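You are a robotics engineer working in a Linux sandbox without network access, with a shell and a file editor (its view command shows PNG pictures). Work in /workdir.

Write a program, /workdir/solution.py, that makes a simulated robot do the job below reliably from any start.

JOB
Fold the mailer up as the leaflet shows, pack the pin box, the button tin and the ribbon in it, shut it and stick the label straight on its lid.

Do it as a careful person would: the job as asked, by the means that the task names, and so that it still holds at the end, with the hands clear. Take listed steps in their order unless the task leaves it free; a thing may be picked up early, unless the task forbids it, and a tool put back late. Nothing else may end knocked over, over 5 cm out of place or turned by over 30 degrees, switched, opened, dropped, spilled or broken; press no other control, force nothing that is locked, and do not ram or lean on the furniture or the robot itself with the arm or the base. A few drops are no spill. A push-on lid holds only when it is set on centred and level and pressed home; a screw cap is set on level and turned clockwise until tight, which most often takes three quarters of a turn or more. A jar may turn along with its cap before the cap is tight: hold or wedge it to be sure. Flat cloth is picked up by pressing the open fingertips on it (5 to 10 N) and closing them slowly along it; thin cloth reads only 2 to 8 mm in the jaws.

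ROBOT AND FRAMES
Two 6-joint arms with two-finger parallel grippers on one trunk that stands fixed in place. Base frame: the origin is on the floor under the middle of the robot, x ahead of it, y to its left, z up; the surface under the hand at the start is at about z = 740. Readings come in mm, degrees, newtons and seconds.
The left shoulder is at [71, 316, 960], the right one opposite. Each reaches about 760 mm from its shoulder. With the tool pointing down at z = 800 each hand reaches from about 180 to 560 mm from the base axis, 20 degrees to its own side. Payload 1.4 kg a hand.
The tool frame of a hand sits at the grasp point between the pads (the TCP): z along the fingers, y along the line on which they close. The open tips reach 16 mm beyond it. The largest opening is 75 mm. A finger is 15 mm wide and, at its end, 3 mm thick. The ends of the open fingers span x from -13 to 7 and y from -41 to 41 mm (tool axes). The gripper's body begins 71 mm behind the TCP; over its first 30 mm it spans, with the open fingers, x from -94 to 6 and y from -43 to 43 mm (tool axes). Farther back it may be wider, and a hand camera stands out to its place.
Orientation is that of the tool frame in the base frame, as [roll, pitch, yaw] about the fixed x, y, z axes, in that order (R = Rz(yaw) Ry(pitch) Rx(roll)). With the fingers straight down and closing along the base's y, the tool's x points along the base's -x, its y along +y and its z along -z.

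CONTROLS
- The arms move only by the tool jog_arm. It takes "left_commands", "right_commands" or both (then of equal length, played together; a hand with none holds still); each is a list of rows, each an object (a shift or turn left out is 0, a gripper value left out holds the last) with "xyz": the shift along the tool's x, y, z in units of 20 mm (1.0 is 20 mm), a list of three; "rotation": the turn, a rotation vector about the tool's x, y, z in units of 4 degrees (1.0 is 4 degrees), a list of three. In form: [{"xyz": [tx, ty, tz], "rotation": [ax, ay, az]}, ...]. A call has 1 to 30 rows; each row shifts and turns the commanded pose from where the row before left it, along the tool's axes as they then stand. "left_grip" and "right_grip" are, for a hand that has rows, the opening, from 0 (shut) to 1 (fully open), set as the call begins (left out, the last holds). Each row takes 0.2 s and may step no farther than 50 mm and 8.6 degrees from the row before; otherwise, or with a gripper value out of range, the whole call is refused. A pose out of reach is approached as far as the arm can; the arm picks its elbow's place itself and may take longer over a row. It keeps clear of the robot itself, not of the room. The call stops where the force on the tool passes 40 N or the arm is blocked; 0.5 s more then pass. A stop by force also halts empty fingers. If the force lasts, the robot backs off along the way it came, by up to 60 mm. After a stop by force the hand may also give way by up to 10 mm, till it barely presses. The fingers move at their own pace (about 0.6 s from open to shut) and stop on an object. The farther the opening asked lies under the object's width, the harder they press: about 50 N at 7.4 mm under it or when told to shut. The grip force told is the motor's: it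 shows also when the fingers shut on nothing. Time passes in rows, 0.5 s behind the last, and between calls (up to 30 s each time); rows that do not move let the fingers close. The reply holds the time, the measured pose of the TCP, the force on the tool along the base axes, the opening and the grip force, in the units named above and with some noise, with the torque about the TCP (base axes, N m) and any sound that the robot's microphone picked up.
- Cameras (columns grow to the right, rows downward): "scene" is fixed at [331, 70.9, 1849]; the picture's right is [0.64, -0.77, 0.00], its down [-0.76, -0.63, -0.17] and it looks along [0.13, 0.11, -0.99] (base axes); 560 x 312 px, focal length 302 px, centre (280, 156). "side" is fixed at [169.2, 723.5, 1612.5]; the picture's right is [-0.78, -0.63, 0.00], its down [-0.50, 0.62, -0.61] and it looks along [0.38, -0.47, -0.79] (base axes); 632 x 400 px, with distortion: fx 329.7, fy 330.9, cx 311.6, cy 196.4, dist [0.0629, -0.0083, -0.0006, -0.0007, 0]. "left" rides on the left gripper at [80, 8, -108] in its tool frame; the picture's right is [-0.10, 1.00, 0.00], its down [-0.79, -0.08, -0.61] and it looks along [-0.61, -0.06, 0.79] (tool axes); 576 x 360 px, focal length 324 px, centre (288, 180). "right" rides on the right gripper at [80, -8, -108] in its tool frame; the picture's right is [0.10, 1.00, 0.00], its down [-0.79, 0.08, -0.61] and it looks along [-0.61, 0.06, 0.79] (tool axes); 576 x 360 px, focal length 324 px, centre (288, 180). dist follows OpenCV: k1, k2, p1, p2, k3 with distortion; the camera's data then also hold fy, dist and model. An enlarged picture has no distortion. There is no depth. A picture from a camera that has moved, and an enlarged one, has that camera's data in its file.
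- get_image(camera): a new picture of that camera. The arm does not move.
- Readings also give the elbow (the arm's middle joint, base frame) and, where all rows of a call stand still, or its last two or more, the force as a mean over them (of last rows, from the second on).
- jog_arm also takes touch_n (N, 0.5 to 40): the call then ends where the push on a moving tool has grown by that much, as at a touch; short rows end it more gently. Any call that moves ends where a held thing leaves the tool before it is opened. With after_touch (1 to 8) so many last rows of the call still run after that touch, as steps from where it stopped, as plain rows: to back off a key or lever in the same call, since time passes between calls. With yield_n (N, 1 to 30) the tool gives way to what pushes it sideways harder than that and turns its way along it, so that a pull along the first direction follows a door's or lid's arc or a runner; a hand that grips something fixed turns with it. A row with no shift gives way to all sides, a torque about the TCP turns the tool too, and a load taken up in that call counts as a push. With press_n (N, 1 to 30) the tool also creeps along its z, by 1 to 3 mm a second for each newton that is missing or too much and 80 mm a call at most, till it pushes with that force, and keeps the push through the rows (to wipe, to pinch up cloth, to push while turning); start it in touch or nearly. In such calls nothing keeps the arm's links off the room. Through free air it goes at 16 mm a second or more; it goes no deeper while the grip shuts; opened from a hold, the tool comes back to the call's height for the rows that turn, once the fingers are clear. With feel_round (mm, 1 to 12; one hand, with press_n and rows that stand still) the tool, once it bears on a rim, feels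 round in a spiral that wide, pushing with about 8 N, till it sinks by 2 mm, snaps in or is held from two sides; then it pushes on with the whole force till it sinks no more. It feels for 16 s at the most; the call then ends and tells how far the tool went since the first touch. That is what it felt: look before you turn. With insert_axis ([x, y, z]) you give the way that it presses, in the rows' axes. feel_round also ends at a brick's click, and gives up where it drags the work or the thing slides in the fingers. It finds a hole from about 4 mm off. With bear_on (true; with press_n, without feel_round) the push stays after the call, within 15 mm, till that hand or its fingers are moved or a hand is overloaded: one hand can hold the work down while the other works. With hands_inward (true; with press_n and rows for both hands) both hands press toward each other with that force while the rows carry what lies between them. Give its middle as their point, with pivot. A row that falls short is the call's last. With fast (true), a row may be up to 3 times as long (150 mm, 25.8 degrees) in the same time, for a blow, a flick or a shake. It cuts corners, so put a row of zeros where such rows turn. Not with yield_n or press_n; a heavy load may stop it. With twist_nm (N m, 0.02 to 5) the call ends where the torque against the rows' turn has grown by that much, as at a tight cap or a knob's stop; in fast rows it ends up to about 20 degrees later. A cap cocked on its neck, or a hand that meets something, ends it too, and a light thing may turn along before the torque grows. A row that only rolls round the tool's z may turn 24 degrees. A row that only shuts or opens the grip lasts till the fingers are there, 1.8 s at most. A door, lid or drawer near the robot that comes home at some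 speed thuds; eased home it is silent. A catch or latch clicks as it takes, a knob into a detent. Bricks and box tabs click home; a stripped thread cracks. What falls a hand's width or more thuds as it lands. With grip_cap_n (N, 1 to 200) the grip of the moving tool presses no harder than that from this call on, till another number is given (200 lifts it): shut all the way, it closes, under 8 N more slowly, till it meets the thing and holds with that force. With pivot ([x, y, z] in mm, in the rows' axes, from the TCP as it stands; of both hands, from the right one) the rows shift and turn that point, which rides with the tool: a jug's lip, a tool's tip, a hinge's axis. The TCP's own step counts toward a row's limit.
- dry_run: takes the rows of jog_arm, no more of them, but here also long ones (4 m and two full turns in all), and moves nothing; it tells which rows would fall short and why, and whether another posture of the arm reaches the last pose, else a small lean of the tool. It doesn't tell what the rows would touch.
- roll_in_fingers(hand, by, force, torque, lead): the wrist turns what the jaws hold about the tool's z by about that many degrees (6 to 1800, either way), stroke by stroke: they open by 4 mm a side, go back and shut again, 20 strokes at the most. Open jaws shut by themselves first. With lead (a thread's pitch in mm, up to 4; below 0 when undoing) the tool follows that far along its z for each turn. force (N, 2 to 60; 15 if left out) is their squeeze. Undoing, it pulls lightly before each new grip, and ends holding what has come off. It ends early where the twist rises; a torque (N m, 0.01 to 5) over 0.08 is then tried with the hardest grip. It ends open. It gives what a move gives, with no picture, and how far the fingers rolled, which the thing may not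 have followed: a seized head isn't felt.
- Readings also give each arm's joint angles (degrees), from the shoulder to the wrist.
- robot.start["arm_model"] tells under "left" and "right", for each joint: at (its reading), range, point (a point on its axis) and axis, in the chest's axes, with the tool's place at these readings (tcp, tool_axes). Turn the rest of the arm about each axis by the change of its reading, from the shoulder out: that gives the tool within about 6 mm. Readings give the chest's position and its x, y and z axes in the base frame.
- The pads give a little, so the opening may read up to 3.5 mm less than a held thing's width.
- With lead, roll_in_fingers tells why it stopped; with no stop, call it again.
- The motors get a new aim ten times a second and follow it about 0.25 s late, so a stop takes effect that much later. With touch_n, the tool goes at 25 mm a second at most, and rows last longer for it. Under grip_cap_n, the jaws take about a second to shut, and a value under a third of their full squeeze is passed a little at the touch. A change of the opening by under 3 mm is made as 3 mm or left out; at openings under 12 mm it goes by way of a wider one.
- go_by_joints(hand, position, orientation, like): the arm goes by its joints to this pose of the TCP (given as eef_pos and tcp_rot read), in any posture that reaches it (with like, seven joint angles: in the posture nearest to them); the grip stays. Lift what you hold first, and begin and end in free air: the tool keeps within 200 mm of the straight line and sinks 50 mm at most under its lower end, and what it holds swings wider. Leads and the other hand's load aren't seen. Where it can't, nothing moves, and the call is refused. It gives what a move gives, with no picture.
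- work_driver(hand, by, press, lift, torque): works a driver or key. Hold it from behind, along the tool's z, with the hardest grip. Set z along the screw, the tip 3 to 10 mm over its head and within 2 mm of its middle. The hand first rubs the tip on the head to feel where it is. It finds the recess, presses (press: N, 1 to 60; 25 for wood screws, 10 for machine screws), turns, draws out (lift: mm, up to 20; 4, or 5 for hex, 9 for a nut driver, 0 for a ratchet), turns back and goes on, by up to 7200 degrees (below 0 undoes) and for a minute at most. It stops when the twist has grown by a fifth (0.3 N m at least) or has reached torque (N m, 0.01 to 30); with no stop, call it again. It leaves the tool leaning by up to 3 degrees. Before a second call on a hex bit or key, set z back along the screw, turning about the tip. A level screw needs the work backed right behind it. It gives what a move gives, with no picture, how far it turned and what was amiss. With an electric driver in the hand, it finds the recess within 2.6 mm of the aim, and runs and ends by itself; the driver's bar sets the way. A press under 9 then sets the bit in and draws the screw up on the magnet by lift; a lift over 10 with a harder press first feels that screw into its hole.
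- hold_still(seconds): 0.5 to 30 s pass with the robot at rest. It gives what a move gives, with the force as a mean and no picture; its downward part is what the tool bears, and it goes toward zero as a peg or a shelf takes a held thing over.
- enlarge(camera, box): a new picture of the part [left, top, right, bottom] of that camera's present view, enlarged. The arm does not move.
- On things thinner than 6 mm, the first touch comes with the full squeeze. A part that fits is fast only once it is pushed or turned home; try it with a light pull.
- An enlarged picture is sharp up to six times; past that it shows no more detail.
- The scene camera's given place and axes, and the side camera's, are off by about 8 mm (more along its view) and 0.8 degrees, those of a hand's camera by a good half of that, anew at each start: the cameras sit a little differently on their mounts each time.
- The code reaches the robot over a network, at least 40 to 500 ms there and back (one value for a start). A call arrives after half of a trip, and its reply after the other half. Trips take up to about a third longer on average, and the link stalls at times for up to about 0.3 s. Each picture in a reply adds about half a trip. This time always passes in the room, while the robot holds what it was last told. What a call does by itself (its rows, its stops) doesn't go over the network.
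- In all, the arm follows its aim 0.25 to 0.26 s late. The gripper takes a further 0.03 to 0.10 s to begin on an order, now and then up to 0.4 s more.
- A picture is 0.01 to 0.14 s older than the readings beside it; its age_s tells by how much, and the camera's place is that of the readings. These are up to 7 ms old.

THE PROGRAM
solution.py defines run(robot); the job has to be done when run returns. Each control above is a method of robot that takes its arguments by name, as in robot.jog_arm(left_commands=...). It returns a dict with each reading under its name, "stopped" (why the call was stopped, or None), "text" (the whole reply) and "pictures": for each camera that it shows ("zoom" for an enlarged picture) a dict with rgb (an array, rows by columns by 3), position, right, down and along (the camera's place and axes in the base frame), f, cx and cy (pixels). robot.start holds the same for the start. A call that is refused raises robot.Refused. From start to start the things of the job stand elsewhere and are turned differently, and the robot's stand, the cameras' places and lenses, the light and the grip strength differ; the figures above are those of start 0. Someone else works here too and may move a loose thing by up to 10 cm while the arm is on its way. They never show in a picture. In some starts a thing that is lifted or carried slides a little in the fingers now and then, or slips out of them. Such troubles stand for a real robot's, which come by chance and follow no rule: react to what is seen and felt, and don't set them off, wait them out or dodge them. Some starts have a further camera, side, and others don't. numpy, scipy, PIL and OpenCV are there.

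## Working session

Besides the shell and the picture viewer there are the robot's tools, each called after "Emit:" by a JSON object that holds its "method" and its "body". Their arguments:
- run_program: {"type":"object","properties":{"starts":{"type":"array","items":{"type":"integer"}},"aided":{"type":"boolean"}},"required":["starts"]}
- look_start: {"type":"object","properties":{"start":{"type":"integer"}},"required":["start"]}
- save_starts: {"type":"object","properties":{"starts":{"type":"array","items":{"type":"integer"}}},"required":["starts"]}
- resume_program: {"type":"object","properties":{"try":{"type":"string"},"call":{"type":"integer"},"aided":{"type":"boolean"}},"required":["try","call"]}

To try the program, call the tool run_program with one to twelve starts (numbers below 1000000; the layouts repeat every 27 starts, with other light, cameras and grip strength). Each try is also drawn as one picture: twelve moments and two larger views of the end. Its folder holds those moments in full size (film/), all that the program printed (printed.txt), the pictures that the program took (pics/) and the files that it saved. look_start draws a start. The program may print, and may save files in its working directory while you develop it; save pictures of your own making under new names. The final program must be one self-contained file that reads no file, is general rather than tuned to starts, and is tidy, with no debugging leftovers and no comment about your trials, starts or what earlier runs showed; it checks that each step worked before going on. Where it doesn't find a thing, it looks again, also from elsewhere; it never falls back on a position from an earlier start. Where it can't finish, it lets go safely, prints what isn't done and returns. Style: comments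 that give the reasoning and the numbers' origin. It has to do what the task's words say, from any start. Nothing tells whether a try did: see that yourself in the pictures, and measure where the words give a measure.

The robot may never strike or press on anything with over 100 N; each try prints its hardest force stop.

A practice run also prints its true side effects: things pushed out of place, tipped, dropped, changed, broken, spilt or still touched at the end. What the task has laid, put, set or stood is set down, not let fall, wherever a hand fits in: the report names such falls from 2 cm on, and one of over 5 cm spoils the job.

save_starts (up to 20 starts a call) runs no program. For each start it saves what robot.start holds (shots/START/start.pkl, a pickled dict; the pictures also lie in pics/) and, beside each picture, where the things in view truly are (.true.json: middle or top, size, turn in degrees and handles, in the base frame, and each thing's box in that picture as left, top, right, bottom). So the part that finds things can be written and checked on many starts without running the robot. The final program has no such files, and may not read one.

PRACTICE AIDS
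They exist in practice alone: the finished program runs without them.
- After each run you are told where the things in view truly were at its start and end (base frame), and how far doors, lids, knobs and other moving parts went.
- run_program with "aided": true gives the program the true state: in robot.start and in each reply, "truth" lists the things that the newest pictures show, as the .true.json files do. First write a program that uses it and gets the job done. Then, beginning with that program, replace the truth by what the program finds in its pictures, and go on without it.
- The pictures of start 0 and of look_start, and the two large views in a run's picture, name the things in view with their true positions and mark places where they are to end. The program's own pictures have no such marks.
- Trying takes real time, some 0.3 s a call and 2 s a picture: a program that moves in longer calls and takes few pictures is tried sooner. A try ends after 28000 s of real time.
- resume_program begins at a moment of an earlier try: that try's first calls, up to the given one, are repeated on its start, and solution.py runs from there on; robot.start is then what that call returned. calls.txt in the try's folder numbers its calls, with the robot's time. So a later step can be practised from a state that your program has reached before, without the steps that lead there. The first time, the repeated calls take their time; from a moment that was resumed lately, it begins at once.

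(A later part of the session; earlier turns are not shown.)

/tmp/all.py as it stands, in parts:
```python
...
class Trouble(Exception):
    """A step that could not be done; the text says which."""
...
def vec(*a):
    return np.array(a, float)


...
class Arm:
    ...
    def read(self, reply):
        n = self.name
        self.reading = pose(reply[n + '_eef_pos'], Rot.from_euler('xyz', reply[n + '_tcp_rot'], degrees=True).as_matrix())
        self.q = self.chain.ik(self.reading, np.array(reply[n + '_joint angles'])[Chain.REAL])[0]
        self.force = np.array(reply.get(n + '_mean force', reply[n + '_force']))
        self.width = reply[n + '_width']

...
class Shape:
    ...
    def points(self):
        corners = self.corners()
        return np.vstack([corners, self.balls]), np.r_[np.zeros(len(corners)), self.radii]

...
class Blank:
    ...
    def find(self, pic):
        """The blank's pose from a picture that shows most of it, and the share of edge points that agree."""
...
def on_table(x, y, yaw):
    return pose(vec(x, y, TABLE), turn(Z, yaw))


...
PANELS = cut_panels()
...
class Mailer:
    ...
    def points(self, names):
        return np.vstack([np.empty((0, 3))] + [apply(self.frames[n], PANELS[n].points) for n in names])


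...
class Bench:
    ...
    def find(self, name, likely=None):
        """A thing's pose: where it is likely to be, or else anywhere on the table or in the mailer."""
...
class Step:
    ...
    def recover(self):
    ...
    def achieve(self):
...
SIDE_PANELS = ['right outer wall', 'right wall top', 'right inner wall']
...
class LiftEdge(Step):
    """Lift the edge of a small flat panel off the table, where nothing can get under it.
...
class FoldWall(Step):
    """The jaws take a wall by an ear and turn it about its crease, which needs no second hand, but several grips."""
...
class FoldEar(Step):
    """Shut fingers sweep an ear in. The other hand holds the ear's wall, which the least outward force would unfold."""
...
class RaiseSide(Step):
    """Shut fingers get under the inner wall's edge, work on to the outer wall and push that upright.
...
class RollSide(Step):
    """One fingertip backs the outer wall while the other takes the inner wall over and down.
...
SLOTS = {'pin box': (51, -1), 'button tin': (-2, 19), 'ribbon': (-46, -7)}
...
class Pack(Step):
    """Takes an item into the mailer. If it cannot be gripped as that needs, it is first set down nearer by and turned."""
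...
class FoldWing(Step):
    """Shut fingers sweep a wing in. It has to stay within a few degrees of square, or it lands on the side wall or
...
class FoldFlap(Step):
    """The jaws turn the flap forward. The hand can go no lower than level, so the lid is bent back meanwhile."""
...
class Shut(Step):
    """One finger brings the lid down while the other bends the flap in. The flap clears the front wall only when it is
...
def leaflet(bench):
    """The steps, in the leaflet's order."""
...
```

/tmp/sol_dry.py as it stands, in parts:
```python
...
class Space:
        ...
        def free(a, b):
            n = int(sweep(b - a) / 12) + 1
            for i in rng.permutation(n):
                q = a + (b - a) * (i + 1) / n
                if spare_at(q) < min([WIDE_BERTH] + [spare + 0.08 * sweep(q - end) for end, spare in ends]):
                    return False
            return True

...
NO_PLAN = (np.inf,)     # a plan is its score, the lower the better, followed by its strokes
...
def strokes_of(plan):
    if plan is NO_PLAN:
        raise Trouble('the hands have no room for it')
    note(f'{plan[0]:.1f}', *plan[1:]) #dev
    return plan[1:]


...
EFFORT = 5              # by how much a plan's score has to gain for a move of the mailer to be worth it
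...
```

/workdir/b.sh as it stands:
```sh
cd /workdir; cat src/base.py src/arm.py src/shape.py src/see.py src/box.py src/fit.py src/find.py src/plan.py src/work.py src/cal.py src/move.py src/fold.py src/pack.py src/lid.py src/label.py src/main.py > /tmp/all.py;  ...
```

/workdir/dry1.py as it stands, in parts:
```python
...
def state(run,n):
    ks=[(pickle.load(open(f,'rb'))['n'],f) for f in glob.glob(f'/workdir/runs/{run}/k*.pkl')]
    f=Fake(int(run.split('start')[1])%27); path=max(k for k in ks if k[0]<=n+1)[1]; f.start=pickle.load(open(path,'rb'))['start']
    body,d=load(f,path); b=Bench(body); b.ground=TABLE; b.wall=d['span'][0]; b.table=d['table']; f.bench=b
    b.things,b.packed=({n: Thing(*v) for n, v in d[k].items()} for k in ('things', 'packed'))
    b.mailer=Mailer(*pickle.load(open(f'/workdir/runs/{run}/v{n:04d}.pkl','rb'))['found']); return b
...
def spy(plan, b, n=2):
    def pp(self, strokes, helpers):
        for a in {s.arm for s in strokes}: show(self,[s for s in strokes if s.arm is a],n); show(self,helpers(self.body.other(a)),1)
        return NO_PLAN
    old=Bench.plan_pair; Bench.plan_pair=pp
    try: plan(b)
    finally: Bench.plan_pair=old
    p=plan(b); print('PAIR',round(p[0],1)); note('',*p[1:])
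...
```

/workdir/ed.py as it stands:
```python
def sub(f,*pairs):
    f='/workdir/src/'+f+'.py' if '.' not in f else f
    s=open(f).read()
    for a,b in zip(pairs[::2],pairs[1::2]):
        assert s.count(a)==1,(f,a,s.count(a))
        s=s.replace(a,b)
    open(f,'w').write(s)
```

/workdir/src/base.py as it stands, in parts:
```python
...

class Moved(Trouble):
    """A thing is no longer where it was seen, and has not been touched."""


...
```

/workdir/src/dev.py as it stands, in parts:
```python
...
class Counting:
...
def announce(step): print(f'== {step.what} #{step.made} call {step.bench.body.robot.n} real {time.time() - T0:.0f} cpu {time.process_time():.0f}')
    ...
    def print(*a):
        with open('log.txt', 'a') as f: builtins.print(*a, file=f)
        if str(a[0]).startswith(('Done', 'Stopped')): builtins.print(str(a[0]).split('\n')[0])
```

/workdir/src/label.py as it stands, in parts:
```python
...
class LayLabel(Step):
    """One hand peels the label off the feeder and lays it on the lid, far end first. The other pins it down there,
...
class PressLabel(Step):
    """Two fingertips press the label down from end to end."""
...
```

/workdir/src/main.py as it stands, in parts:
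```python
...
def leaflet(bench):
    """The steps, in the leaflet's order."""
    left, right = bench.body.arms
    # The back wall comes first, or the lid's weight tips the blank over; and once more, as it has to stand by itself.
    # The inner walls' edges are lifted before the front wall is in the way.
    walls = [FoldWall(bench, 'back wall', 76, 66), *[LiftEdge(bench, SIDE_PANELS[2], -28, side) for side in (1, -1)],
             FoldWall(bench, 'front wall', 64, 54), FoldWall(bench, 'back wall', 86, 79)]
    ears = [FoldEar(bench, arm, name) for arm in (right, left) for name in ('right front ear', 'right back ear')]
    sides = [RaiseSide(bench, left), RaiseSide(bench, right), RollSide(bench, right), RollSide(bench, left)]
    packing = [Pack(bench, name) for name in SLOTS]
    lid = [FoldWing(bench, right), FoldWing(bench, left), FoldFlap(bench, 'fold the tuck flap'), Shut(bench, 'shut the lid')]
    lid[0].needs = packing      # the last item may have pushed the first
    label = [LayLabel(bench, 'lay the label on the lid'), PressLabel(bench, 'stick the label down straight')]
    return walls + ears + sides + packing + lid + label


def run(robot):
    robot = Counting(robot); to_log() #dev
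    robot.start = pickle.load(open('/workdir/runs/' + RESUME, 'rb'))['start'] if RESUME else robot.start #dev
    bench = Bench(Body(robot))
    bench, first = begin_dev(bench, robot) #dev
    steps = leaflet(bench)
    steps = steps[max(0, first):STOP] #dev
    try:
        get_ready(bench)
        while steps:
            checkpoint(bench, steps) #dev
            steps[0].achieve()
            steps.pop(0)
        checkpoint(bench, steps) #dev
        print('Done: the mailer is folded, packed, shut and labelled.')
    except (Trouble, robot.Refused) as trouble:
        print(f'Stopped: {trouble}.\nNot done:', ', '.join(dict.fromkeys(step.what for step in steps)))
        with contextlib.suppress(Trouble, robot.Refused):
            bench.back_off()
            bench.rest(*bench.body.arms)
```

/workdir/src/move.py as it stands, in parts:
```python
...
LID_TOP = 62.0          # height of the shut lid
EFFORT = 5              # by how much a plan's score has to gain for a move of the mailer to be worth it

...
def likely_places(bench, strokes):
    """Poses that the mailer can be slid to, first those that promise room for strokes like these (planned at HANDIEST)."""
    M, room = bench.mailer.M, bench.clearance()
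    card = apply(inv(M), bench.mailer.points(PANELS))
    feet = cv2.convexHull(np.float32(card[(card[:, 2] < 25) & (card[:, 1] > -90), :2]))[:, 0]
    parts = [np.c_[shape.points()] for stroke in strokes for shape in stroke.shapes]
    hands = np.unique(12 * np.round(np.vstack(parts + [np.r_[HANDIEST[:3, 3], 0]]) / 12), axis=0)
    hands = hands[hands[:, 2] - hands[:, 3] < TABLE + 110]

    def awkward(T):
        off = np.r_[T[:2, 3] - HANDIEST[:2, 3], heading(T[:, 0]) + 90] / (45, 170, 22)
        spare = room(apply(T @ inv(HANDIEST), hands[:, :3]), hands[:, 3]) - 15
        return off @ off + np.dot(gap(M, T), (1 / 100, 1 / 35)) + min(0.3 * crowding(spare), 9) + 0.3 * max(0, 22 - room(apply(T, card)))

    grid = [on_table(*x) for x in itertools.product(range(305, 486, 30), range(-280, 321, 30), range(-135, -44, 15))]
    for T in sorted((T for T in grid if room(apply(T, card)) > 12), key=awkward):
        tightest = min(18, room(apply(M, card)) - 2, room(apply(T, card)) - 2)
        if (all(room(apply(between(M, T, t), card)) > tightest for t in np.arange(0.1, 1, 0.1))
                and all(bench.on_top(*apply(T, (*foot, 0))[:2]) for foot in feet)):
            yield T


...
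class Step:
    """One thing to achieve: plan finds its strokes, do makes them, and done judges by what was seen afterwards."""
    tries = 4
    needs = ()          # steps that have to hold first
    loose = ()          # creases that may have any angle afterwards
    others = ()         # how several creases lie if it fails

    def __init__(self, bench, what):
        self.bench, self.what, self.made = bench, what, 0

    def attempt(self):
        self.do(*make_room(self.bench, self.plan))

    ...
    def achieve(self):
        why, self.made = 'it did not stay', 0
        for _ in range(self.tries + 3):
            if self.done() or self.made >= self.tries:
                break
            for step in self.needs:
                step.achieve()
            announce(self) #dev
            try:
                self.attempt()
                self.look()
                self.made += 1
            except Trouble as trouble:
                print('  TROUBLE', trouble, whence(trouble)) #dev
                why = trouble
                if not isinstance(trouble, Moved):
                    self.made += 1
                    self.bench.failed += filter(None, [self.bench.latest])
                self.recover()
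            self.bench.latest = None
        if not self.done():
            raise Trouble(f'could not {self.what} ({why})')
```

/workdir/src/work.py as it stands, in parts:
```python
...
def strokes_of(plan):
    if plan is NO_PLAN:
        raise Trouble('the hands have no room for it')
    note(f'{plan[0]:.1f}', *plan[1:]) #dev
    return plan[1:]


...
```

```bash
cd /workdir && python3 dry1.py 090_start322 1367 20 22 2>&1 | cut -c1-150 | tail -30; grep -h "board\|^==\|pin box scene\|\* move" runs/090_start298/log.txt | cut -c1-100 | awk '/^==/{l=$0; sub(/ real.*/,"",l); printf "%s\n", l; next} {print}' | head -60
```

```text
== lay the label on the lid #0 call 1368 real 0 cpu 0
  * 11.6 right 1 {dip: 35, grip: [-1, 15]} trunk:10
  here inf free inf best 1.8 after 7
  * move [425.  80.] -75 x1.0 left 1 {u: -64, toward: 180, tilt: 30} card:2
  * move [425.  80.] -75 x1.0 right 1 {u: 64, toward: 0, tilt: 30} card:2 arm:6
  <> [425.  80.] -77  F=96 B=93 LID=89 T=91 rfe=90 lfe=90 rbe=90 lbe=90
  * 2.7 right 1 {dip: 30, grip: [-1, 15]} reach:7
  * 2.7 left -1 {toward: 35, tilt: 38, roll: -40} arm:8
  <> [425.  80.] -77  F=96 B=93 LID=89 T=91 rfe=90 lfe=90 rbe=90 lbe=90
== stick the label down straight #0 call 1406 real 7 cpu 7
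  * 3.3 left -1 {toward: -90, tilt: 10, roll: 0} card:2
  <> [425.  80.] -77  F=96 B=93 LID=89 T=91 rfe=90 lfe=90 rbe=90 lbe=90
  (69) pin box scene 0.77 at [512. 268. 748.] by [-1.3  0.  -4.1] err [ 1.1 -0.6] 0.1
  (74) board scene 0.38 at [513. 268. 740.] by [-0.7 -0.5 -0.4] err [ 2.1 -0.6] -0.5
== fold up the back wall #0 call 75
== fold up the back wall #1 call 96
== fold up the back wall #2 call 113
  (115) pin box scene 0.77 at [512. 268. 748.] by [0. 0. 0.] err [ 1.1 -0.6] 0.1
  (118) board scene 0.37 at [511. 263. 740.] by [1.7 5.  0.6] err [ 0.8 -5.8] 0.1
  * move [395. 110.] -75 x0.6 left 1 {u: -124, toward: 180, tilt: 15} 
  * move [395. 110.] -75 x0.6 right 1 {u: 124, toward: 20, tilt: 15} 
  * move [395. 110.] -75 x1.0 left 1 {u: -124, toward: 180, tilt: 15} 
  * move [395. 110.] -75 x1.0 right 1 {u: 124, toward: 180, tilt: -15} things:8
  * move [395. 110.] -75 x1.0 left 1 {u: -124, toward: 180, tilt: 0} 
  * move [395. 110.] -75 x1.0 right 1 {u: 124, toward: 0, tilt: 15} 
== lift the right inner wall #0 call 216
== lift the left inner wall #0 call 238
  (239) pin box scene 0.78 at [512. 268. 748.] by [0. 0. 0.] err [ 1.1 -0.6] 0.1
  (247) board scene 0.30 at [506. 263. 740.] by [5.4 0.  0.1] err [-4.6 -6.2] 0.3
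  * move [395.  50.] -90 x1.0 left 1 {u: -124, toward: 0, tilt: 0} 
  * move [395.  50.] -90 x1.0 right 1 {u: 124, toward: 180, tilt: -15} reach:2 aim:5
== fold up the front wall #0 call 292
  (293) pin box scene 0.78 at [512. 268. 748.] by [0. 0. 0.] err [ 1.1 -0.6] 0.1
  (299) board scene 0.37 at [511. 263. 740.] by [0. 0. 0.] err [ 0.8 -5.8] 0.1
  * move [395.  80.] -90 x1.0 left 1 {u: -124, toward: 0, tilt: 0} 
  * move [395.  80.] -90 x1.0 right 1 {u: 124, toward: 200, tilt: 0} 
== fold up the front wall #1 call 346
== fold up the back wall #0 call 369
== fold in the right front ear #0 call 395
== fold in the right back ear #0 call 422
== fold in the left front ear #0 call 457
  (458) pin box scene 0.29 at [530. 268. 748.] by [18.1 -3.7  9.8] err [-15.5  -5.8] 0.9
  (460) pin box scene 0.20 at [398.  15. 743.] by [ 0.  -3.  -6.1] err [-147.2 -259. ] 0.4
  (461) pin box scene 0.78 at [546. 274. 748.] by [-5.   0.5  1. ] err [ 0.6 -0.1] 0.1
  (466) board scene 0.39 at [553. 271. 740.] by [-42.5  -4.4  12.2] err [42.7  2.4] 12.3
  * move [425.  50.] -90 x1.0 left -1 {u: 55, tilt: 34} 
== fold in the left back ear #0 call 521
== raise the left side #0 call 559
== raise the right side #0 call 594
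  (595) pin box scene 0.79 at [546. 274. 748.] by [0. 0. 0.] err [ 0.6 -0.1] 0.1
  (608) board scene 0.38 at [553. 272. 740.] by [ 0.5 -0.5 -0.4] err [ 1.1 -5.3] -0.1
  * move [425. 170.] -75 x1.0 right 1 {u: 55, tilt: 34} 
== roll the right inner wall over #0 call 664
== roll the left inner wall over #0 call 707
== pack the pin box #0 call 759
  (815) pin box scene 0.80 at [393. 400. 740.] by [-2.   0.5  0. ] err [1.5 0.1] 0.0
== pack the pin box #1 call 815
== pack the button tin #0 call 858
== pack the ribbon #0 call 907
== pack the pin box #0 call 955
== pack the button tin #0 call 996
== fold the right lid wing #0 call 1044
== fold the left lid wing #0 call 1080
  (1081) board scene 0.38 at [550. 271. 740.] by [ 2.5  0.  -1.6] err [-2.3 -6. ] -2.7
  * move [425. 140.] -90 x1.0 left -1 {u: 45, tilt: 34} 
== fold the tuck flap #0 call 1140
== shut the lid #0 call 1174
== shut the lid #1 call 1252
== shut the lid #2 call 1320
== lay the label on the lid #0 call 1388
  (1390) board scene 0.36 at [579. 294. 740.] by [-33.8 -14.8   2.2] err [-2.6  4.2] -0.4
  * move [425.  50.] -75 x1.0 left 1 {u: 0, toward: 180, tilt: 0} card:8
```

```bash
cd /workdir && awk '/call 292/,/call 457/' runs/090_start298/log.txt | grep "^  <\|^  \*\|here" | cut -c1-130; cat lay_plot.py | head -30; cat pv
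```

```text
  here 36.7 free 23.0 best 25.6 after 4
  * move [395.  80.] -90 x1.0 left 1 {u: -124, toward: 0, tilt: 0} 
  * move [395.  80.] -90 x1.0 right 1 {u: 124, toward: 200, tilt: 0} 
  <303> 0.60 at [393.  62.] -89 err 0.1 0.5 0.2 
  <326> 0.59 at [395.  75.] -89 err 0.2 0.1 -0.0 | B=82 rbe=-21 lbe=-8 RI=22 LI=20
  * 24.0 left 1 {deg: 60, tilt: 0} 
  <330> 0.37 at [394.  75.] -89 err 0.1 -0.2 -0.1 
  <346> 0.59 at [397.  83.] -91 err 0.3 0.0 -0.2 | B=81 rfe=35(31) rbe=-21 lbe=-7 RI=22 LI=20(22)
  * 19.0 right 1 (32, 1, array([[ 15, 134,78], [ 59, -36, 6]]), 3) reach:5 trunk:7 table:7 card:3 aimtrunk:4
  <350> 0.56 at [397.  83.] -91 err 0.3 -0.1 -0.1 
  <368> 0.49 at [391.  94.] -86 err 0.2 0.2 -0.1 | F=78 B=80 rfe=3 rbe=-21 lbe=-7 RI=22 LI=20(23)
  * 1.9 right 1 (56, -1, array([[ 86, 160,94], [-21, -49, -28]]), -2) things:7
  <373> 0.46 at [391.  94.] -86 err 0.4 0.2 -0.1 
  <390> 0.49 at [357.  71.] -68 err 0.3 0.3 -0.1 | F=76 B=89 rbe=-18 lbe=-15 RI=22 LI=20
  <394> 0.49 at [357.  71.] -68 err 0.4 0.5 0.0 | F=77 B=88 rbe=-18 lbe=-15 RI=22 LI=20
  * 6.9 right 1 {toward: -21, tilt: 50} things:-0 card:1
  * 6.9 left -1 {u: 55, tilt: 34} 
  <399> 0.52 at [357.  71.] -68 err 0.1 0.1 -0.2 
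  <421> 0.50 at [357.  72.] -67 err -0.0 0.3 -0.1 | F=77 B=88 rfe=88 rbe=-17 lbe=-15 RI=22 LI=21
  * 5.0 right 1 {toward: -41, tilt: 50} card:-0
  * 5.0 left -1 {u: 55, slant: 25} 
  <426> 0.65 at [357.  71.] -67 err 0.2 0.2 -0.1 
  <456> 0.51 at [357.  70.] -66 err 0.1 0.1 -0.2 | F=76 B=88 rfe=88 rbe=85 lbe=-16 RI=22 LI=21
import sys,pickle
exec(open('/workdir/solution.py').read())
LAY=pickle.load(open('/workdir/lay.pkl','rb'))
ims=[]
for i in map(int,sys.argv[1:]):
    M,table,foot=LAY[i]; th=things_of(i)
    im=np.full((400,560,3),255,np.uint8)
    P=lambda p:np.int32(np.c_[280-np.atleast_2d(p)[:,1]*.45,420-np.atleast_2d(p)[:,0]*.45])
    cv2.polylines(im,[P(table.reshape(-1,2))],True,(0,0,0))
    th['leaflet']=Thing(foot@pose(10*Y,turn(X,-25)),(520,10,330),16)
    for n,t in th.items():
        for p in P(t.points): cv2.circle(im,tuple(map(int,p)),1,(0,0,255) if n=='feeder' else (0,150,0))
    for p in P(Mailer(M).points(PANELS)): cv2.circle(im,tuple(map(int,p)),1,(200,100,0))
    for x in (300,400,500): cv2.line(im,tuple(map(int,P([x,-30])[0])),tuple(map(int,P([x,30])[0])),(0,0,0))
    cv2.putText(im,str(i),(5,25),0,.8,(0,0,0)); ims.append(im)
while len(ims)%3: ims.append(ims[0]*0)
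cv2.imwrite('m1.png',np.vstack([np.hstack(ims[i:i+3]) for i in range(0,len(ims),3)]))
#!/usr/bin/env python3
# pv cols scale RUN/call ...   (pictures of those calls -> m1.png; for resumed runs counts from the end)
import sys,glob,os,subprocess
fs=[]
for a in sys.argv[3:]:
    r,n=a.split('/'); calls=[int(l.split()[0]) for l in open(f'runs/{r}/calls.txt') if l.split()[-1] in ('enlarge','get_image')]
    pics=sorted(glob.glob(f'runs/{r}/pics/*.png'),key=lambda f:int(os.path.basename(f).split('_')[0]))
    fs.append(pics[calls.index(int(n))-len(calls)])
if os.path.exists('m1.png'): os.remove('m1.png')
subprocess.run(['python3','mont.py','m1.png',*sys.argv[1:3],*fs])
```

```bash
cd /workdir && cat > bd.py <<'EOF'
import sys,glob,re,numpy as np
for f in sorted(glob.glob(f'/workdir/runs/{sys.argv[1]}*/log.txt')):
    t=open(f).read(); o=[]
    t=t[:t.find('down [')] if 'down [' in t else t
    for n in ('pin box','button tin','ribbon'):
        p=[np.array(m[1].split(),float) for m in re.findall(n+r' (?:scene|left|right) (0\.[4-9]\d) at \[([^\]]*)\]',t)]
        if p: o.append(round(np.linalg.norm((p[-1]-p[0])[:2])))
    print(f.split('/')[-2][9:],o,end='; ')
EOF
python3 bd.py 090; echo; python3 swing.py 090 | tail -45 | cut -c1-110
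```

```text
298 [36, 40, 20]; 299 [3, 0, 0]; 302 [0, 1, 1]; 304 [1, 1, 0]; 306 [4, 0, 0]; 307 [3, 3, 0]; 315 [2, 0, 0]; 316 [3, 0, 0]; 317 [2, 0, 1]; 321 [1, 0, 0]; 322 [403, 2, 1]; 323 [9, 4, 13]; 
306 b1 l 0,1,6,57,30,43,57,36,1reach:6table:7 held [-16  -7  -3]  end [-11 -13   2] B=24
306 b2 l 24,1,24,84,46,46,32,32,-2reach:7table:3card:5 held [  4 -13   5]  end [  3 -10   3] B=40
306 b3 l 48,-1,47,160,94,33,-50,-8,-1reach:9table:10 held [ 0  6 -9]  tilt 11 end [ 4 -7  0] B=89
306 f1 l 56,-1,6,126,73,33,-15,13,-2reach:3table:8card:7aimtrunk:8 held [-6 13 -3]  end [-8  5  1] F=70 B=81
306 b0 r 56,-1,78,160,94,-31,-52,-24,3reach:8things:5 held [ -2 -10   5]  tilt 1 end [ 19 -29  16] F=68 B=90
307 b1 l 0,1,0,53,27,28,49,28,-1table:6 held [-6  2 -2]  end [-5 -1  0] B=25
307 b2 l 24,1,31,83,46,27,27,27,0reach:6table:3card:4 held [ 6 -7  2]  end [ 5 -5  3] B=40
307 b3 l 32,1,40,92,51,53,39,39,10card:-4 held [  9 -14   9]  end [  8 -12   7] B=44
307 b4 r 56,-1,53,160,94,12,-51,-23,-3reach:8aim:10 held [ -6 -45  16]  end [  4 -20   6] B=78
307 f1 l 32,1,21,143,84,32,-43,-1,2reach:4table:7things:6card:4aim:7 held [-6 34 -9]  end [-12   0  -1] F=82 B
307 b0 l 56,-1,86,160,94,-3,-52,-24,-3things:8 held [  0 -10   4]  tilt 2 end [ 19 -33  18] F=77 B=88
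315 b1 l 0,1,0,54,27,33,47,26,1table:5things:3 held [-11   3  -1]  end [-12   1   2] B=24
315 b2 l 16,1,31,74,40,24,45,24,-1table:5things:9 held [ 6 -6  0]  end [ 7 -6  2] B=35
315 b3 l 24,1,34,79,44,23,23,23,0table:5card:3 held [-1  2 -1]  end [-1  1  0] B=39
315 b4 l 56,-1,58,160,94,10,-53,-11,2reach:10 held [ -3 -23   8]  tilt 1 end [-1 -4  5] B=86
315 f1 l 16,-1,2,46,22,44,51,44,12card:5 held [-4 -1  1]  end [-3  1  0] F=21 B=81
315 f2 l 32,1,33,135,78,20,-35,-0,-2reach:4things:4card:3aim:7 held [-3 13 -1]  end [ 0  4 -2] F=77 B=80
315 b0 l 56,-1,80,160,94,-15,-50,-22,2 held [ -3 -10   4]  tilt 2 end [ 22 -35  20] F=74 B=91
316 b1 l 24,1,7,83,46,29,36,29,0table:5things:7card:4 held [-8 -9  3]  tilt 1 end [-10  -6   2] B=42
316 b2 l 56,-1,42,143,84,4,-38,-3,-2reach:4table:6things:9aim:8 held [-3 -1  0]  end [-3 -3  1] B=82
316 f1 l 16,-1,6,49,25,32,53,39,6card:1aimtrunk:9 held [-6  6  0]  end [-4  7 -1] F=23 B=75
316 f2 l 32,1,23,134,78,33,-23,12,2reach:4table:7card:6aimtrunk:9aim:8 held [-3  8  1]  end [-1  1 -1] F=78 B=
316 b0 l 56,-1,76,160,94,-4,-53,-25,-3things:5 held [ -2 -23   8]  tilt 1 end [ 19 -34  21] F=73 B=87
317 b1 l 8,1,1,63,33,42,49,28,-2table:9things:8 held [-20   4  -6]  end [-11  -4  -1] B=29
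317 b2 l 48,-1,35,133,78,28,-28,7,2 held [ -7 -11   0]  end [-2 -4  1] B=74
317 f1 l 48,-1,5,143,84,28,-41,-6,-3reach:3table:4things:7card:3aim:6 held [-2  8 -1]  end [-1  6 -1] F=82 B=6
317 b0 l 56,-1,71,160,94,13,-50,-22,-3reach:9 held [ -5 -40  13]  tilt 1 end [ 12 -21  12] F=82 B=85
317 b1 l 56,-1,83,160,94,-12,-54,-26,0 held [ -3 -28   9]  tilt 1 end [ 22 -38  24] F=83 B=87
321 b1 l 24,1,6,83,46,32,32,32,0table:4things:6card:4 held [ -4 -10   3]  end [-5 -7  2] B=41
321 b2 l 56,-1,41,134,78,6,-29,6,1reach:7table:10 held [ -4 -11   2]  end [-6 -7 -1] B=75
321 f1 l 40,-1,6,74,40,32,39,32,0trunk:10card:4aimtrunk:6 held [-2  8 -2]  end [-1  8 -2] F=39 B=68
321 f2 r 32,1,51,152,89,27,-62,-27,-2trunk:7card:4 held [ 17  87 -21]  end [ 16  87 -21] F=34 B=65
321 f3 l 56,-1,33,135,78,31,-39,3,3reach:4things:3aim:5 held [-1  3  0]  end [-2  1 -1] F=78 B=65
321 b0 l 56,-1,65,160,94,-2,-51,-23,-3aimtrunk:6 held [ -4 -22  10]  tilt 1 end [ 12 -31  18] F=78 B=87
322 b1 l 16,1,6,75,41,44,50,29,-3table:5 held [-12  -5   1]  end [-9 -8  4] B=35
322 b2 l 48,-1,48,160,94,19,-51,-9,-1reach:8aimtrunk:8 held [ -2 -16   2]  tilt 7 end [ 2 -9  6] B=87
322 f1 l 40,-1,20,81,45,30,51,30,-1trunk:5card:1aimtrunk:8 held [ 5 28 -8]  end [ 3 28 -8] F=40 B=78
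322 f2 l 56,-1,40,126,73,32,-9,19,0card:8 held [-1 11  0]  end [ 4  2 -1] F=73 B=79
322 b0 l 56,-1,85,160,94,-15,-50,-22,2things:3 held [  0 -11   4]  tilt 2 end [ 12 -23  12] F=69 B=87
323 b1 l 24,1,6,83,46,43,29,29,-2table:3things:8card:4 held [ -5 -13   7]  end [-8 -9  4] B=39
323 b2 l 56,-1,46,125,72,6,-15,-1,-15reach:3card:9aim:6 held [-1  0  0]  end [-2  0  0] B=69
323 b3 l 48,-1,63,160,94,11,-52,-24,-3table:8things:10 held [  0 -28   8]  end [ 20 -33  20] B=87
323 f1 r 40,-1,19,72,39,30,37,30,0card:4aimtrunk:8 held [-3 14 -3]  end [-3 14 -4] F=36 B=75
323 f4 r 56,-1,41,126,73,28,-20,8,-2 held [-2 17 -2]  end [ 1  6 -3] F=73 B=76
323 b0 r 56,-1,82,160,94,-5,-54,-26,2reach:10 held [  3 -25   8]  end [ 14 -24  13] F=68 B=86
```

```bash
cd /workdir && PYTHONPATH=. python3 -c "
from ed import sub
sub('fold','vec(7, 14, -swing / 2, -swing)','vec(6, 12, 18, -swing / 2, -swing)')" && sh b.sh && grep -n "right back ear #0" -B4 -A6 runs/090_start321/log.txt | cut -c1-140 | head -24; SEED=1 timeout 550 python3 dry.py 24 26
```

```text
145-  <545> 0.32 at [421.  77.] -105 err 0.3 0.2 0.3 
146-  [563] 1 est 146 tip [ 65.6 -23.   13. ] w 0.0 f [-1.9 -0.5 -0.3]: F=90 B=85 rfe=142 rbe=-15 lbe=-7 RI=22 | M -0.4 -1.1 0.3 
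147-  <573> 0.38 at [417.  79.] -105 err 0.1 -0.1 -0.0 | F=79 B=85 rfe=85 rbe=-16 lbe=-8 RI=22 LI=22
148-SAVED k06 call 574
149:== fold in the right back ear #0 call 574 real 1976 cpu 362
150-  (575) ribbon scene 0.83 at [418. 348. 748.] by [0. 0. 0.] err [ 0.8 -0.6] 0.0
151-  (576) button tin scene 0.68 at [262. 360. 748.] by [0. 0. 0.] err [0.1 1.7] -0.0
152-  (577) pin box scene 0.75 at [340. 354. 748.] by [0. 0. 0.] err [0.7 0.3] -0.4
153-  (578) board scene 0.31 at [344. 348. 740.] by [-9.3  0.  -0.9] err [ 5.1 -5.3] -0.2
154-  here inf free 5.6 best inf after 54
155-  TROUBLE the hands have no room for it @make_room>strokes_of return strokes_of(here)
24: 126s calls 90 sim 233s moves 4 tries 8 troubles 4 staged 0 Stopped: could not lift the right inner wall (the hands have no room for it).
26: 265s calls 641 sim 1448s moves 19 tries 25 troubles 0 staged 1 
```

```bash
cd /workdir && cut -c1-130 /tmp/dry/24.txt | head -32 | tail -22; cat > t31.py <<'EOF'
exec(open('/workdir/dry1.py').read())
b=state('090_start321',573); st=leaflet(b)[6]; spy(st.plan,b,3)
draw(b)
EOF
cat >> dry1.py <<'EOF'
def draw(b,*strokes):
    im=np.full((420,640,3),255,np.uint8); P=lambda p:np.int32(np.c_[320-np.atleast_2d(p)[:,1]*.55,450-np.atleast_2d(p)[:,0]*.55])
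    cv2.polylines(im,[P(b.table.reshape(-1,2))],True,(0,0,0))
    for pts,c in [(t.points,(0,150,0)) for t in b.things.values()]+[(b.mailer.points(PANELS),(200,100,0))]+[(sh.points()[0],(0,0,255)) for s in strokes for sh in s.shapes]:
        for p in P(pts): cv2.circle(im,tuple(map(int,p)),1,c)
    for x in (170,300,400,500): cv2.line(im,tuple(map(int,P([x,-30])[0])),tuple(map(int,P([x,30])[0])),(0,0,0))
    cv2.imwrite('/workdir/m1.png',im)
EOF
python3 t31.py
```

```text
  here inf free 0.0 best 1.7 after 4
  * move [335.  20.] -105 x0.8 left 1 {u: -124, toward: 180, tilt: 0} aimtrunk:10
  * move [335.  20.] -105 x0.8 right 1 {u: 124, toward: 0, tilt: 15} things:8 arm:6
  <> [326.  16.] -91  B=73 lbe=-8
  * move [335.  20.] -105 x1.0 left 1 {u: -124, toward: 180, tilt: 0} 
  * move [335.  20.] -105 x1.0 right 1 {u: 124, toward: 0, tilt: 15} 
  <> [334.  19.] -103  B=73 lbe=-8
  * 2.1 left -1 (48, -1, array([[ 79, 160,94], [ -8, -50, -22]]), 0) table:7
  <> [344.  10.] -102  B=90 lbe=-22
== lift the right inner wall #0 call 80 real 66 cpu 65
  here inf free 6.3 best inf after 37
  TROUBLE the hands have no room for it @make_room>strokes_of return strokes_of(here)
  <> [344.  10.] -102  B=90 lbe=-22
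== lift the right inner wall #1 call 83 real 81 cpu 80
  here inf free 6.3 best inf after 37
  TROUBLE the hands have no room for it @make_room>strokes_of return strokes_of(here)
  <> [344.  10.] -102  B=90 lbe=-22
== lift the right inner wall #2 call 85 real 96 cpu 95
  here inf free 6.3 best inf after 37
  TROUBLE the hands have no room for it @make_room>strokes_of return strokes_of(here)
  <> [344.  10.] -102  B=90 lbe=-22
== lift the right inner wall #3 call 87 real 111 cpu 110
  * 51.4 right 1 {toward: -53, tilt: 50} things:-19 card:-7
  * 51.8 right 1 {toward: -33, tilt: 47} things:-19 card:-7
  * 51.9 right 1 {toward: -49, tilt: 50} things:-20 card:-7
  * 217.0 left -1 {u: 35, slant: 35} reach:-88
PAIR inf
```

View /workdir/m1.png

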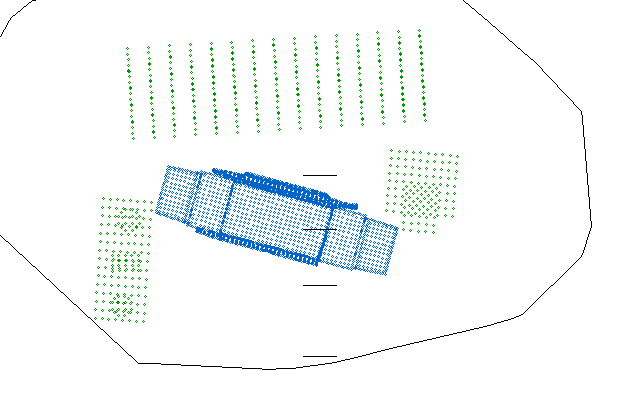

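```bash
cd /workdir && cat > e5.py <<'EOF'
from ed import sub
sub('base', '''class Moved(Trouble):''', '''class NoRoom(Trouble):
    """No way to do a step was found, wherever the mailer might be put."""


class Moved(Trouble):''')
sub('work', "raise Trouble('the hands have no room for it')", "raise NoRoom('the hands have no room for it')")
sub('move', "    grid = [on_table(*x) for x in itertools.product(range(305, 486, 30), range(-280, 321, 30), range(-135, -44, 15))]\n",
"    offset = DICE.uniform(-1, 1, 3) * (15, 15, 7.5)     # so that a second search tries other places\n    grid = [on_table(*x + offset) for x in itertools.product(range(305, 486, 30), range(-280, 321, 30), range(-135, -44, 15))]\n",
"EFFORT = 5 ", "DICE = np.random.default_rng(0)\nEFFORT = 5 ",
"    needs = ()          # steps that have to hold first\n", "    after = ()          # steps that have to come first\n    needs = ()          # steps that are made good first, if they no longer hold\n",
'''                self.recover()
''', '''                self.recover()
                if isinstance(trouble, NoRoom):
                    raise
''', "            self.bench.latest = None\n", "", "            announce(self) #dev\n", "            announce(self) #dev\n            self.bench.latest = None\n")
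s=open('src/main.py').read(); i=s.index('    left, right = bench'); j=s.index('def run')
s=s[:i]+'''    left, right = bench.body.arms
    # The back wall comes first, or the lid's weight tips the blank over; and once more, as it has to stand by itself.
    walls = [FoldWall(bench, 'back wall', 76, 66), FoldWall(bench, 'front wall', 64, 54), FoldWall(bench, 'back wall', 86, 79)]
    edges = {arm: LiftEdge(bench, SIDE_PANELS[2], -28, arm.side) for arm in (right, left)}      # best before the front wall is in the way
    ears = {arm: [FoldEar(bench, arm, 'right front ear'), FoldEar(bench, arm, 'right back ear')] for arm in edges}
    raising, rolling = {arm: RaiseSide(bench, arm) for arm in (left, right)}, {arm: RollSide(bench, arm) for arm in edges}
    packing = [Pack(bench, name) for name in SLOTS]
    closing = [FoldWing(bench, right), FoldWing(bench, left), FoldFlap(bench, 'fold the tuck flap'), Shut(bench, 'shut the lid'),
               LayLabel(bench, 'lay the label on the lid'), PressLabel(bench, 'stick the label down straight')]
    closing[0].needs = packing      # the last item may have pushed the first
    for arm in edges:
        chain = [*walls, *ears[arm], raising[arm], rolling[arm], *packing, *closing]
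        for first, second in [*zip(chain, chain[1:]), (walls[0], edges[arm]), (edges[arm], raising[arm])]:
            second.after += (first,)
    return [walls[0], *edges.values(), *walls[1:], *ears[right], *ears[left], *raising.values(), *rolling.values(), *packing, *closing]


def advance(steps):
    """Achieves the first step; or, if that has no room yet, one at the mailer's other end, which makes the mailer shorter."""
    ready = [step for step in steps if not set(step.after) & set(steps)]
    for step in ready[:1] + 3 * ready:
        with contextlib.suppress(NoRoom):
            step.achieve()
            return steps.remove(step)
    raise Trouble(f'there is no room to {steps[0].what}')


'''+s[j:].replace('''            steps[0].achieve()
            steps.pop(0)
''','''            advance(steps)
''')
open('src/main.py','w').write(s)
EOF
PYTHONPATH=. python3 e5.py && sh b.sh && (SEED=1 timeout 560 python3 dry.py 24 & timeout 560 python3 - <<'EOF' | grep "^==\|here\|TROUB\|<>" | cut -c1-50
exec(open('/workdir/dry1.py').read())
b=state('090_start321',573); st=leaflet(b)[6:13]
while st: advance(st)
EOF
wait)
```

```text
24: 139s calls 499 sim 1195s moves 6 tries 25 troubles 0 staged 0 
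== fold in the right back ear #0 call 574 real 0 c
  here inf free 5.6 best inf after 58
  TROUBLE the hands have no room for it @make_room
  <> [417.  79.] -105  F=79 B=85 rfe=85 rbe=-16 lb
== fold in the right back ear #0 call 574 real 21 
  here inf free 5.6 best inf after 68
  TROUBLE the hands have no room for it @make_room
  <> [417.  79.] -105  F=79 B=85 rfe=85 rbe=-16 lb
== fold in the left front ear #0 call 574 real 43 
  <> [417.  79.] -105  F=79 B=85 rfe=85 lfe=86 rbe
== fold in the right back ear #0 call 598 real 44 
  here inf free 5.6 best inf after 56
  TROUBLE the hands have no room for it @make_room
  <> [417.  79.] -105  F=79 B=85 rfe=85 lfe=86 rbe
== fold in the right back ear #0 call 598 real 61 
  here inf free 5.6 best inf after 55
  TROUBLE the hands have no room for it @make_room
  <> [417.  79.] -105  F=79 B=85 rfe=85 lfe=86 rbe
== fold in the left back ear #0 call 598 real 81 c
  <> [417.  79.] -105  F=79 B=85 rfe=85 lfe=86 rbe
== fold in the right back ear #0 call 622 real 82 
  here inf free 5.6 best inf after 50
  TROUBLE the hands have no room for it @make_room
  <> [417.  79.] -105  F=79 B=85 rfe=85 lfe=86 rbe
== fold in the right back ear #0 call 622 real 99 
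  here inf free 5.6 best 20.6 after 46
  <> [355. -29.] -104  F=79 B=85 rfe=85 lfe=86 rbe
  <> [355. -29.] -104  F=79 B=85 rfe=85 lfe=86 rbe
== raise the left side #0 call 656 real 118 cpu 11
  <> [355. -29.] -104  F=79 B=85 rfe=85 lfe=86 rbe
== raise the right side #0 call 674 real 119 cpu 1
  here inf free 6.3 best 15.1 after 16
  <> [329. -72.] -97  F=79 B=85 rfe=85 lfe=86 rbe=
  <> [329. -72.] -97  F=79 B=85 rfe=85 lfe=86 rbe=
== roll the right inner wall over #0 call 704 real
  here inf free 9.0 best 24.2 after 29
  <> [384.  85.] -103  F=79 B=85 rfe=85 lfe=86 rbe
  <> [384.  85.] -103  F=90 B=90 rfe=90 lfe=86 rbe
== roll the left inner wall over #0 call 737 real 
  <> [383.  85.] -103  F=90 B=90 rfe=90 lfe=90 rbe
```

```bash
cd /workdir && cat > e6.py <<'EOF'
from ed import sub
sub('main', '''def advance(steps):''', '''def advance(bench, steps):''', "advance(steps)\n", "advance(bench, steps)\n",
'''    for step in ready[:1] + 3 * ready:
        with contextlib.suppress(NoRoom):
            step.achieve()
            return steps.remove(step)
''', '''    for bench.tolerance, choice in ((9, ready[:1]), (11, ready), (np.inf, 3 * ready)):
        for step in choice:
            with contextlib.suppress(NoRoom):
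                step.achieve()
                return steps.remove(step)
''')
sub('work', "        self.latest, self.failed", "        self.tolerance = np.inf                 # by how much a plan's score may exceed that on an empty table\n        self.latest, self.failed")
sub('move', "    for _ in range(2):\n        if here[0] < free[0] + EFFORT:", "    for tolerance in (bench.tolerance, np.inf):\n        if here[0] < free[0] + EFFORT:",
"        if goal is None:\n", "        if (here[0] if goal is None else least) > free[0] + tolerance:\n            return strokes_of(NO_PLAN)\n        if goal is None:\n",
"                self.recover()\n", "                if self.bench.latest or not isinstance(trouble, NoRoom):\n                    self.recover()\n")
EOF
PYTHONPATH=. python3 e6.py && sh b.sh && (timeout 560 python3 - <<'EOF' | grep "^==\|here \|<>" | cut -c1-38 | tr '\n' ';'
exec(open('/workdir/dry1.py').read())
b=state('090_start321',573); st=leaflet(b)[6:]
while st: advance(b,st)
EOF
); cp solution.py /tmp/sol_dry.py; SEED=2 SOL=/tmp/sol_dry.py nohup nice python3 dry.py > /tmp/dry_all.txt 2>&1 &
```

```text
== fold in the right back ear #0 call ;  here inf free 5.6 best inf after 58;== fold in the right back ear #0 call ;  here inf free 5.6 best inf after 68;== fold in the left front ear #0 call ;  <> [417.  79.] -105  F=79 B=85 rfe=8;== fold in the right back ear #0 call ;  here inf free 5.6 best inf after 56;== fold in the right back ear #0 call ;  here inf free 5.6 best inf after 55;== fold in the left back ear #0 call 5;  <> [417.  79.] -105  F=79 B=85 rfe=8;== fold in the right back ear #0 call ;  here inf free 5.6 best inf after 50;== fold in the right back ear #0 call ;  here inf free 5.6 best 20.6 after 46;== raise the left side #0 call 622 rea;  <> [417.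  79.] -105  F=79 B=85 rfe=8;== fold in the right back ear #0 call ;  here inf free 5.6 best 9.5 after 81;  <> [359. 168.] -82  F=79 B=85 rfe=85;  <> [359. 168.] -82  F=79 B=85 rfe=85;== raise the right side #0 call 674 re;  here inf free 6.3 best 21.4 after 34;== raise the right side #0 call 679 re;  here inf free 6.3 best 23.0 after 32;== roll the left inner wall over #0 ca;  here inf free 8.5 best 7.6 after 0;  <> [409. 115.] -88  F=79 B=85 rfe=85;  <> [409. 115.] -88  F=90 B=90 rfe=85;== raise the right side #0 call 721 re;  here inf free 5.8 best 17.3 after 22;== raise the right side #0 call 721 re;  here inf free 5.8 best 9.5 after 34;  <> [431. 141.] -108  F=90 B=90 rfe=8;  <> [431. 141.] -108  F=90 B=90 rfe=8;== roll the right inner wall over #0 c;  here inf free 10.5 best 32.4 after 4;== roll the right inner wall over #0 c;  here inf free 10.5 best 31.4 after 4;== roll the right inner wall over #0 c;  here inf free 10.5 best 23.1 after 3;  <> [368. 195.] -92  F=90 B=90 rfe=85;  <> [368. 195.] -92  F=90 B=90 rfe=90;== pack the pin box #0 call 781 real 2;  <> [368. 195.] -92  F=90 B=90 rfe=90;== pack the button tin #0 call 801 rea;  <> [368. 195.] -92  F=90 B=90 rfe=90;== pack the ribbon #0 call 820 real 28;  <> [368. 195.] -92  F=90 B=90 rfe=90;== fold the right lid wing #0 call 840;  <> [368. 195.] -92  F=90 B=90 rfe=90;== fold the left lid wing #0 call 864 ;  <> [368. 195.] -92  F=90 B=90 rfe=90;== fold the tuck flap #0 call 888 real;  <> [368. 195.] -92  F=90 B=90 T=67 r;== shut the lid #0 call 907 real 296 c;  <> [368. 195.] -92  F=90 B=90 LID=90;== lay the label on the lid #0 call 93;  here inf free 2.0 best 2.0 after 1;  <> [401. 116.] -89  F=90 B=90 LID=90;  <> [401. 116.] -89  F=90 B=90 LID=90;== stick the label down straight #0 ca;  <> [401. 116.] -89  F=90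 B=90 LID=90;
```

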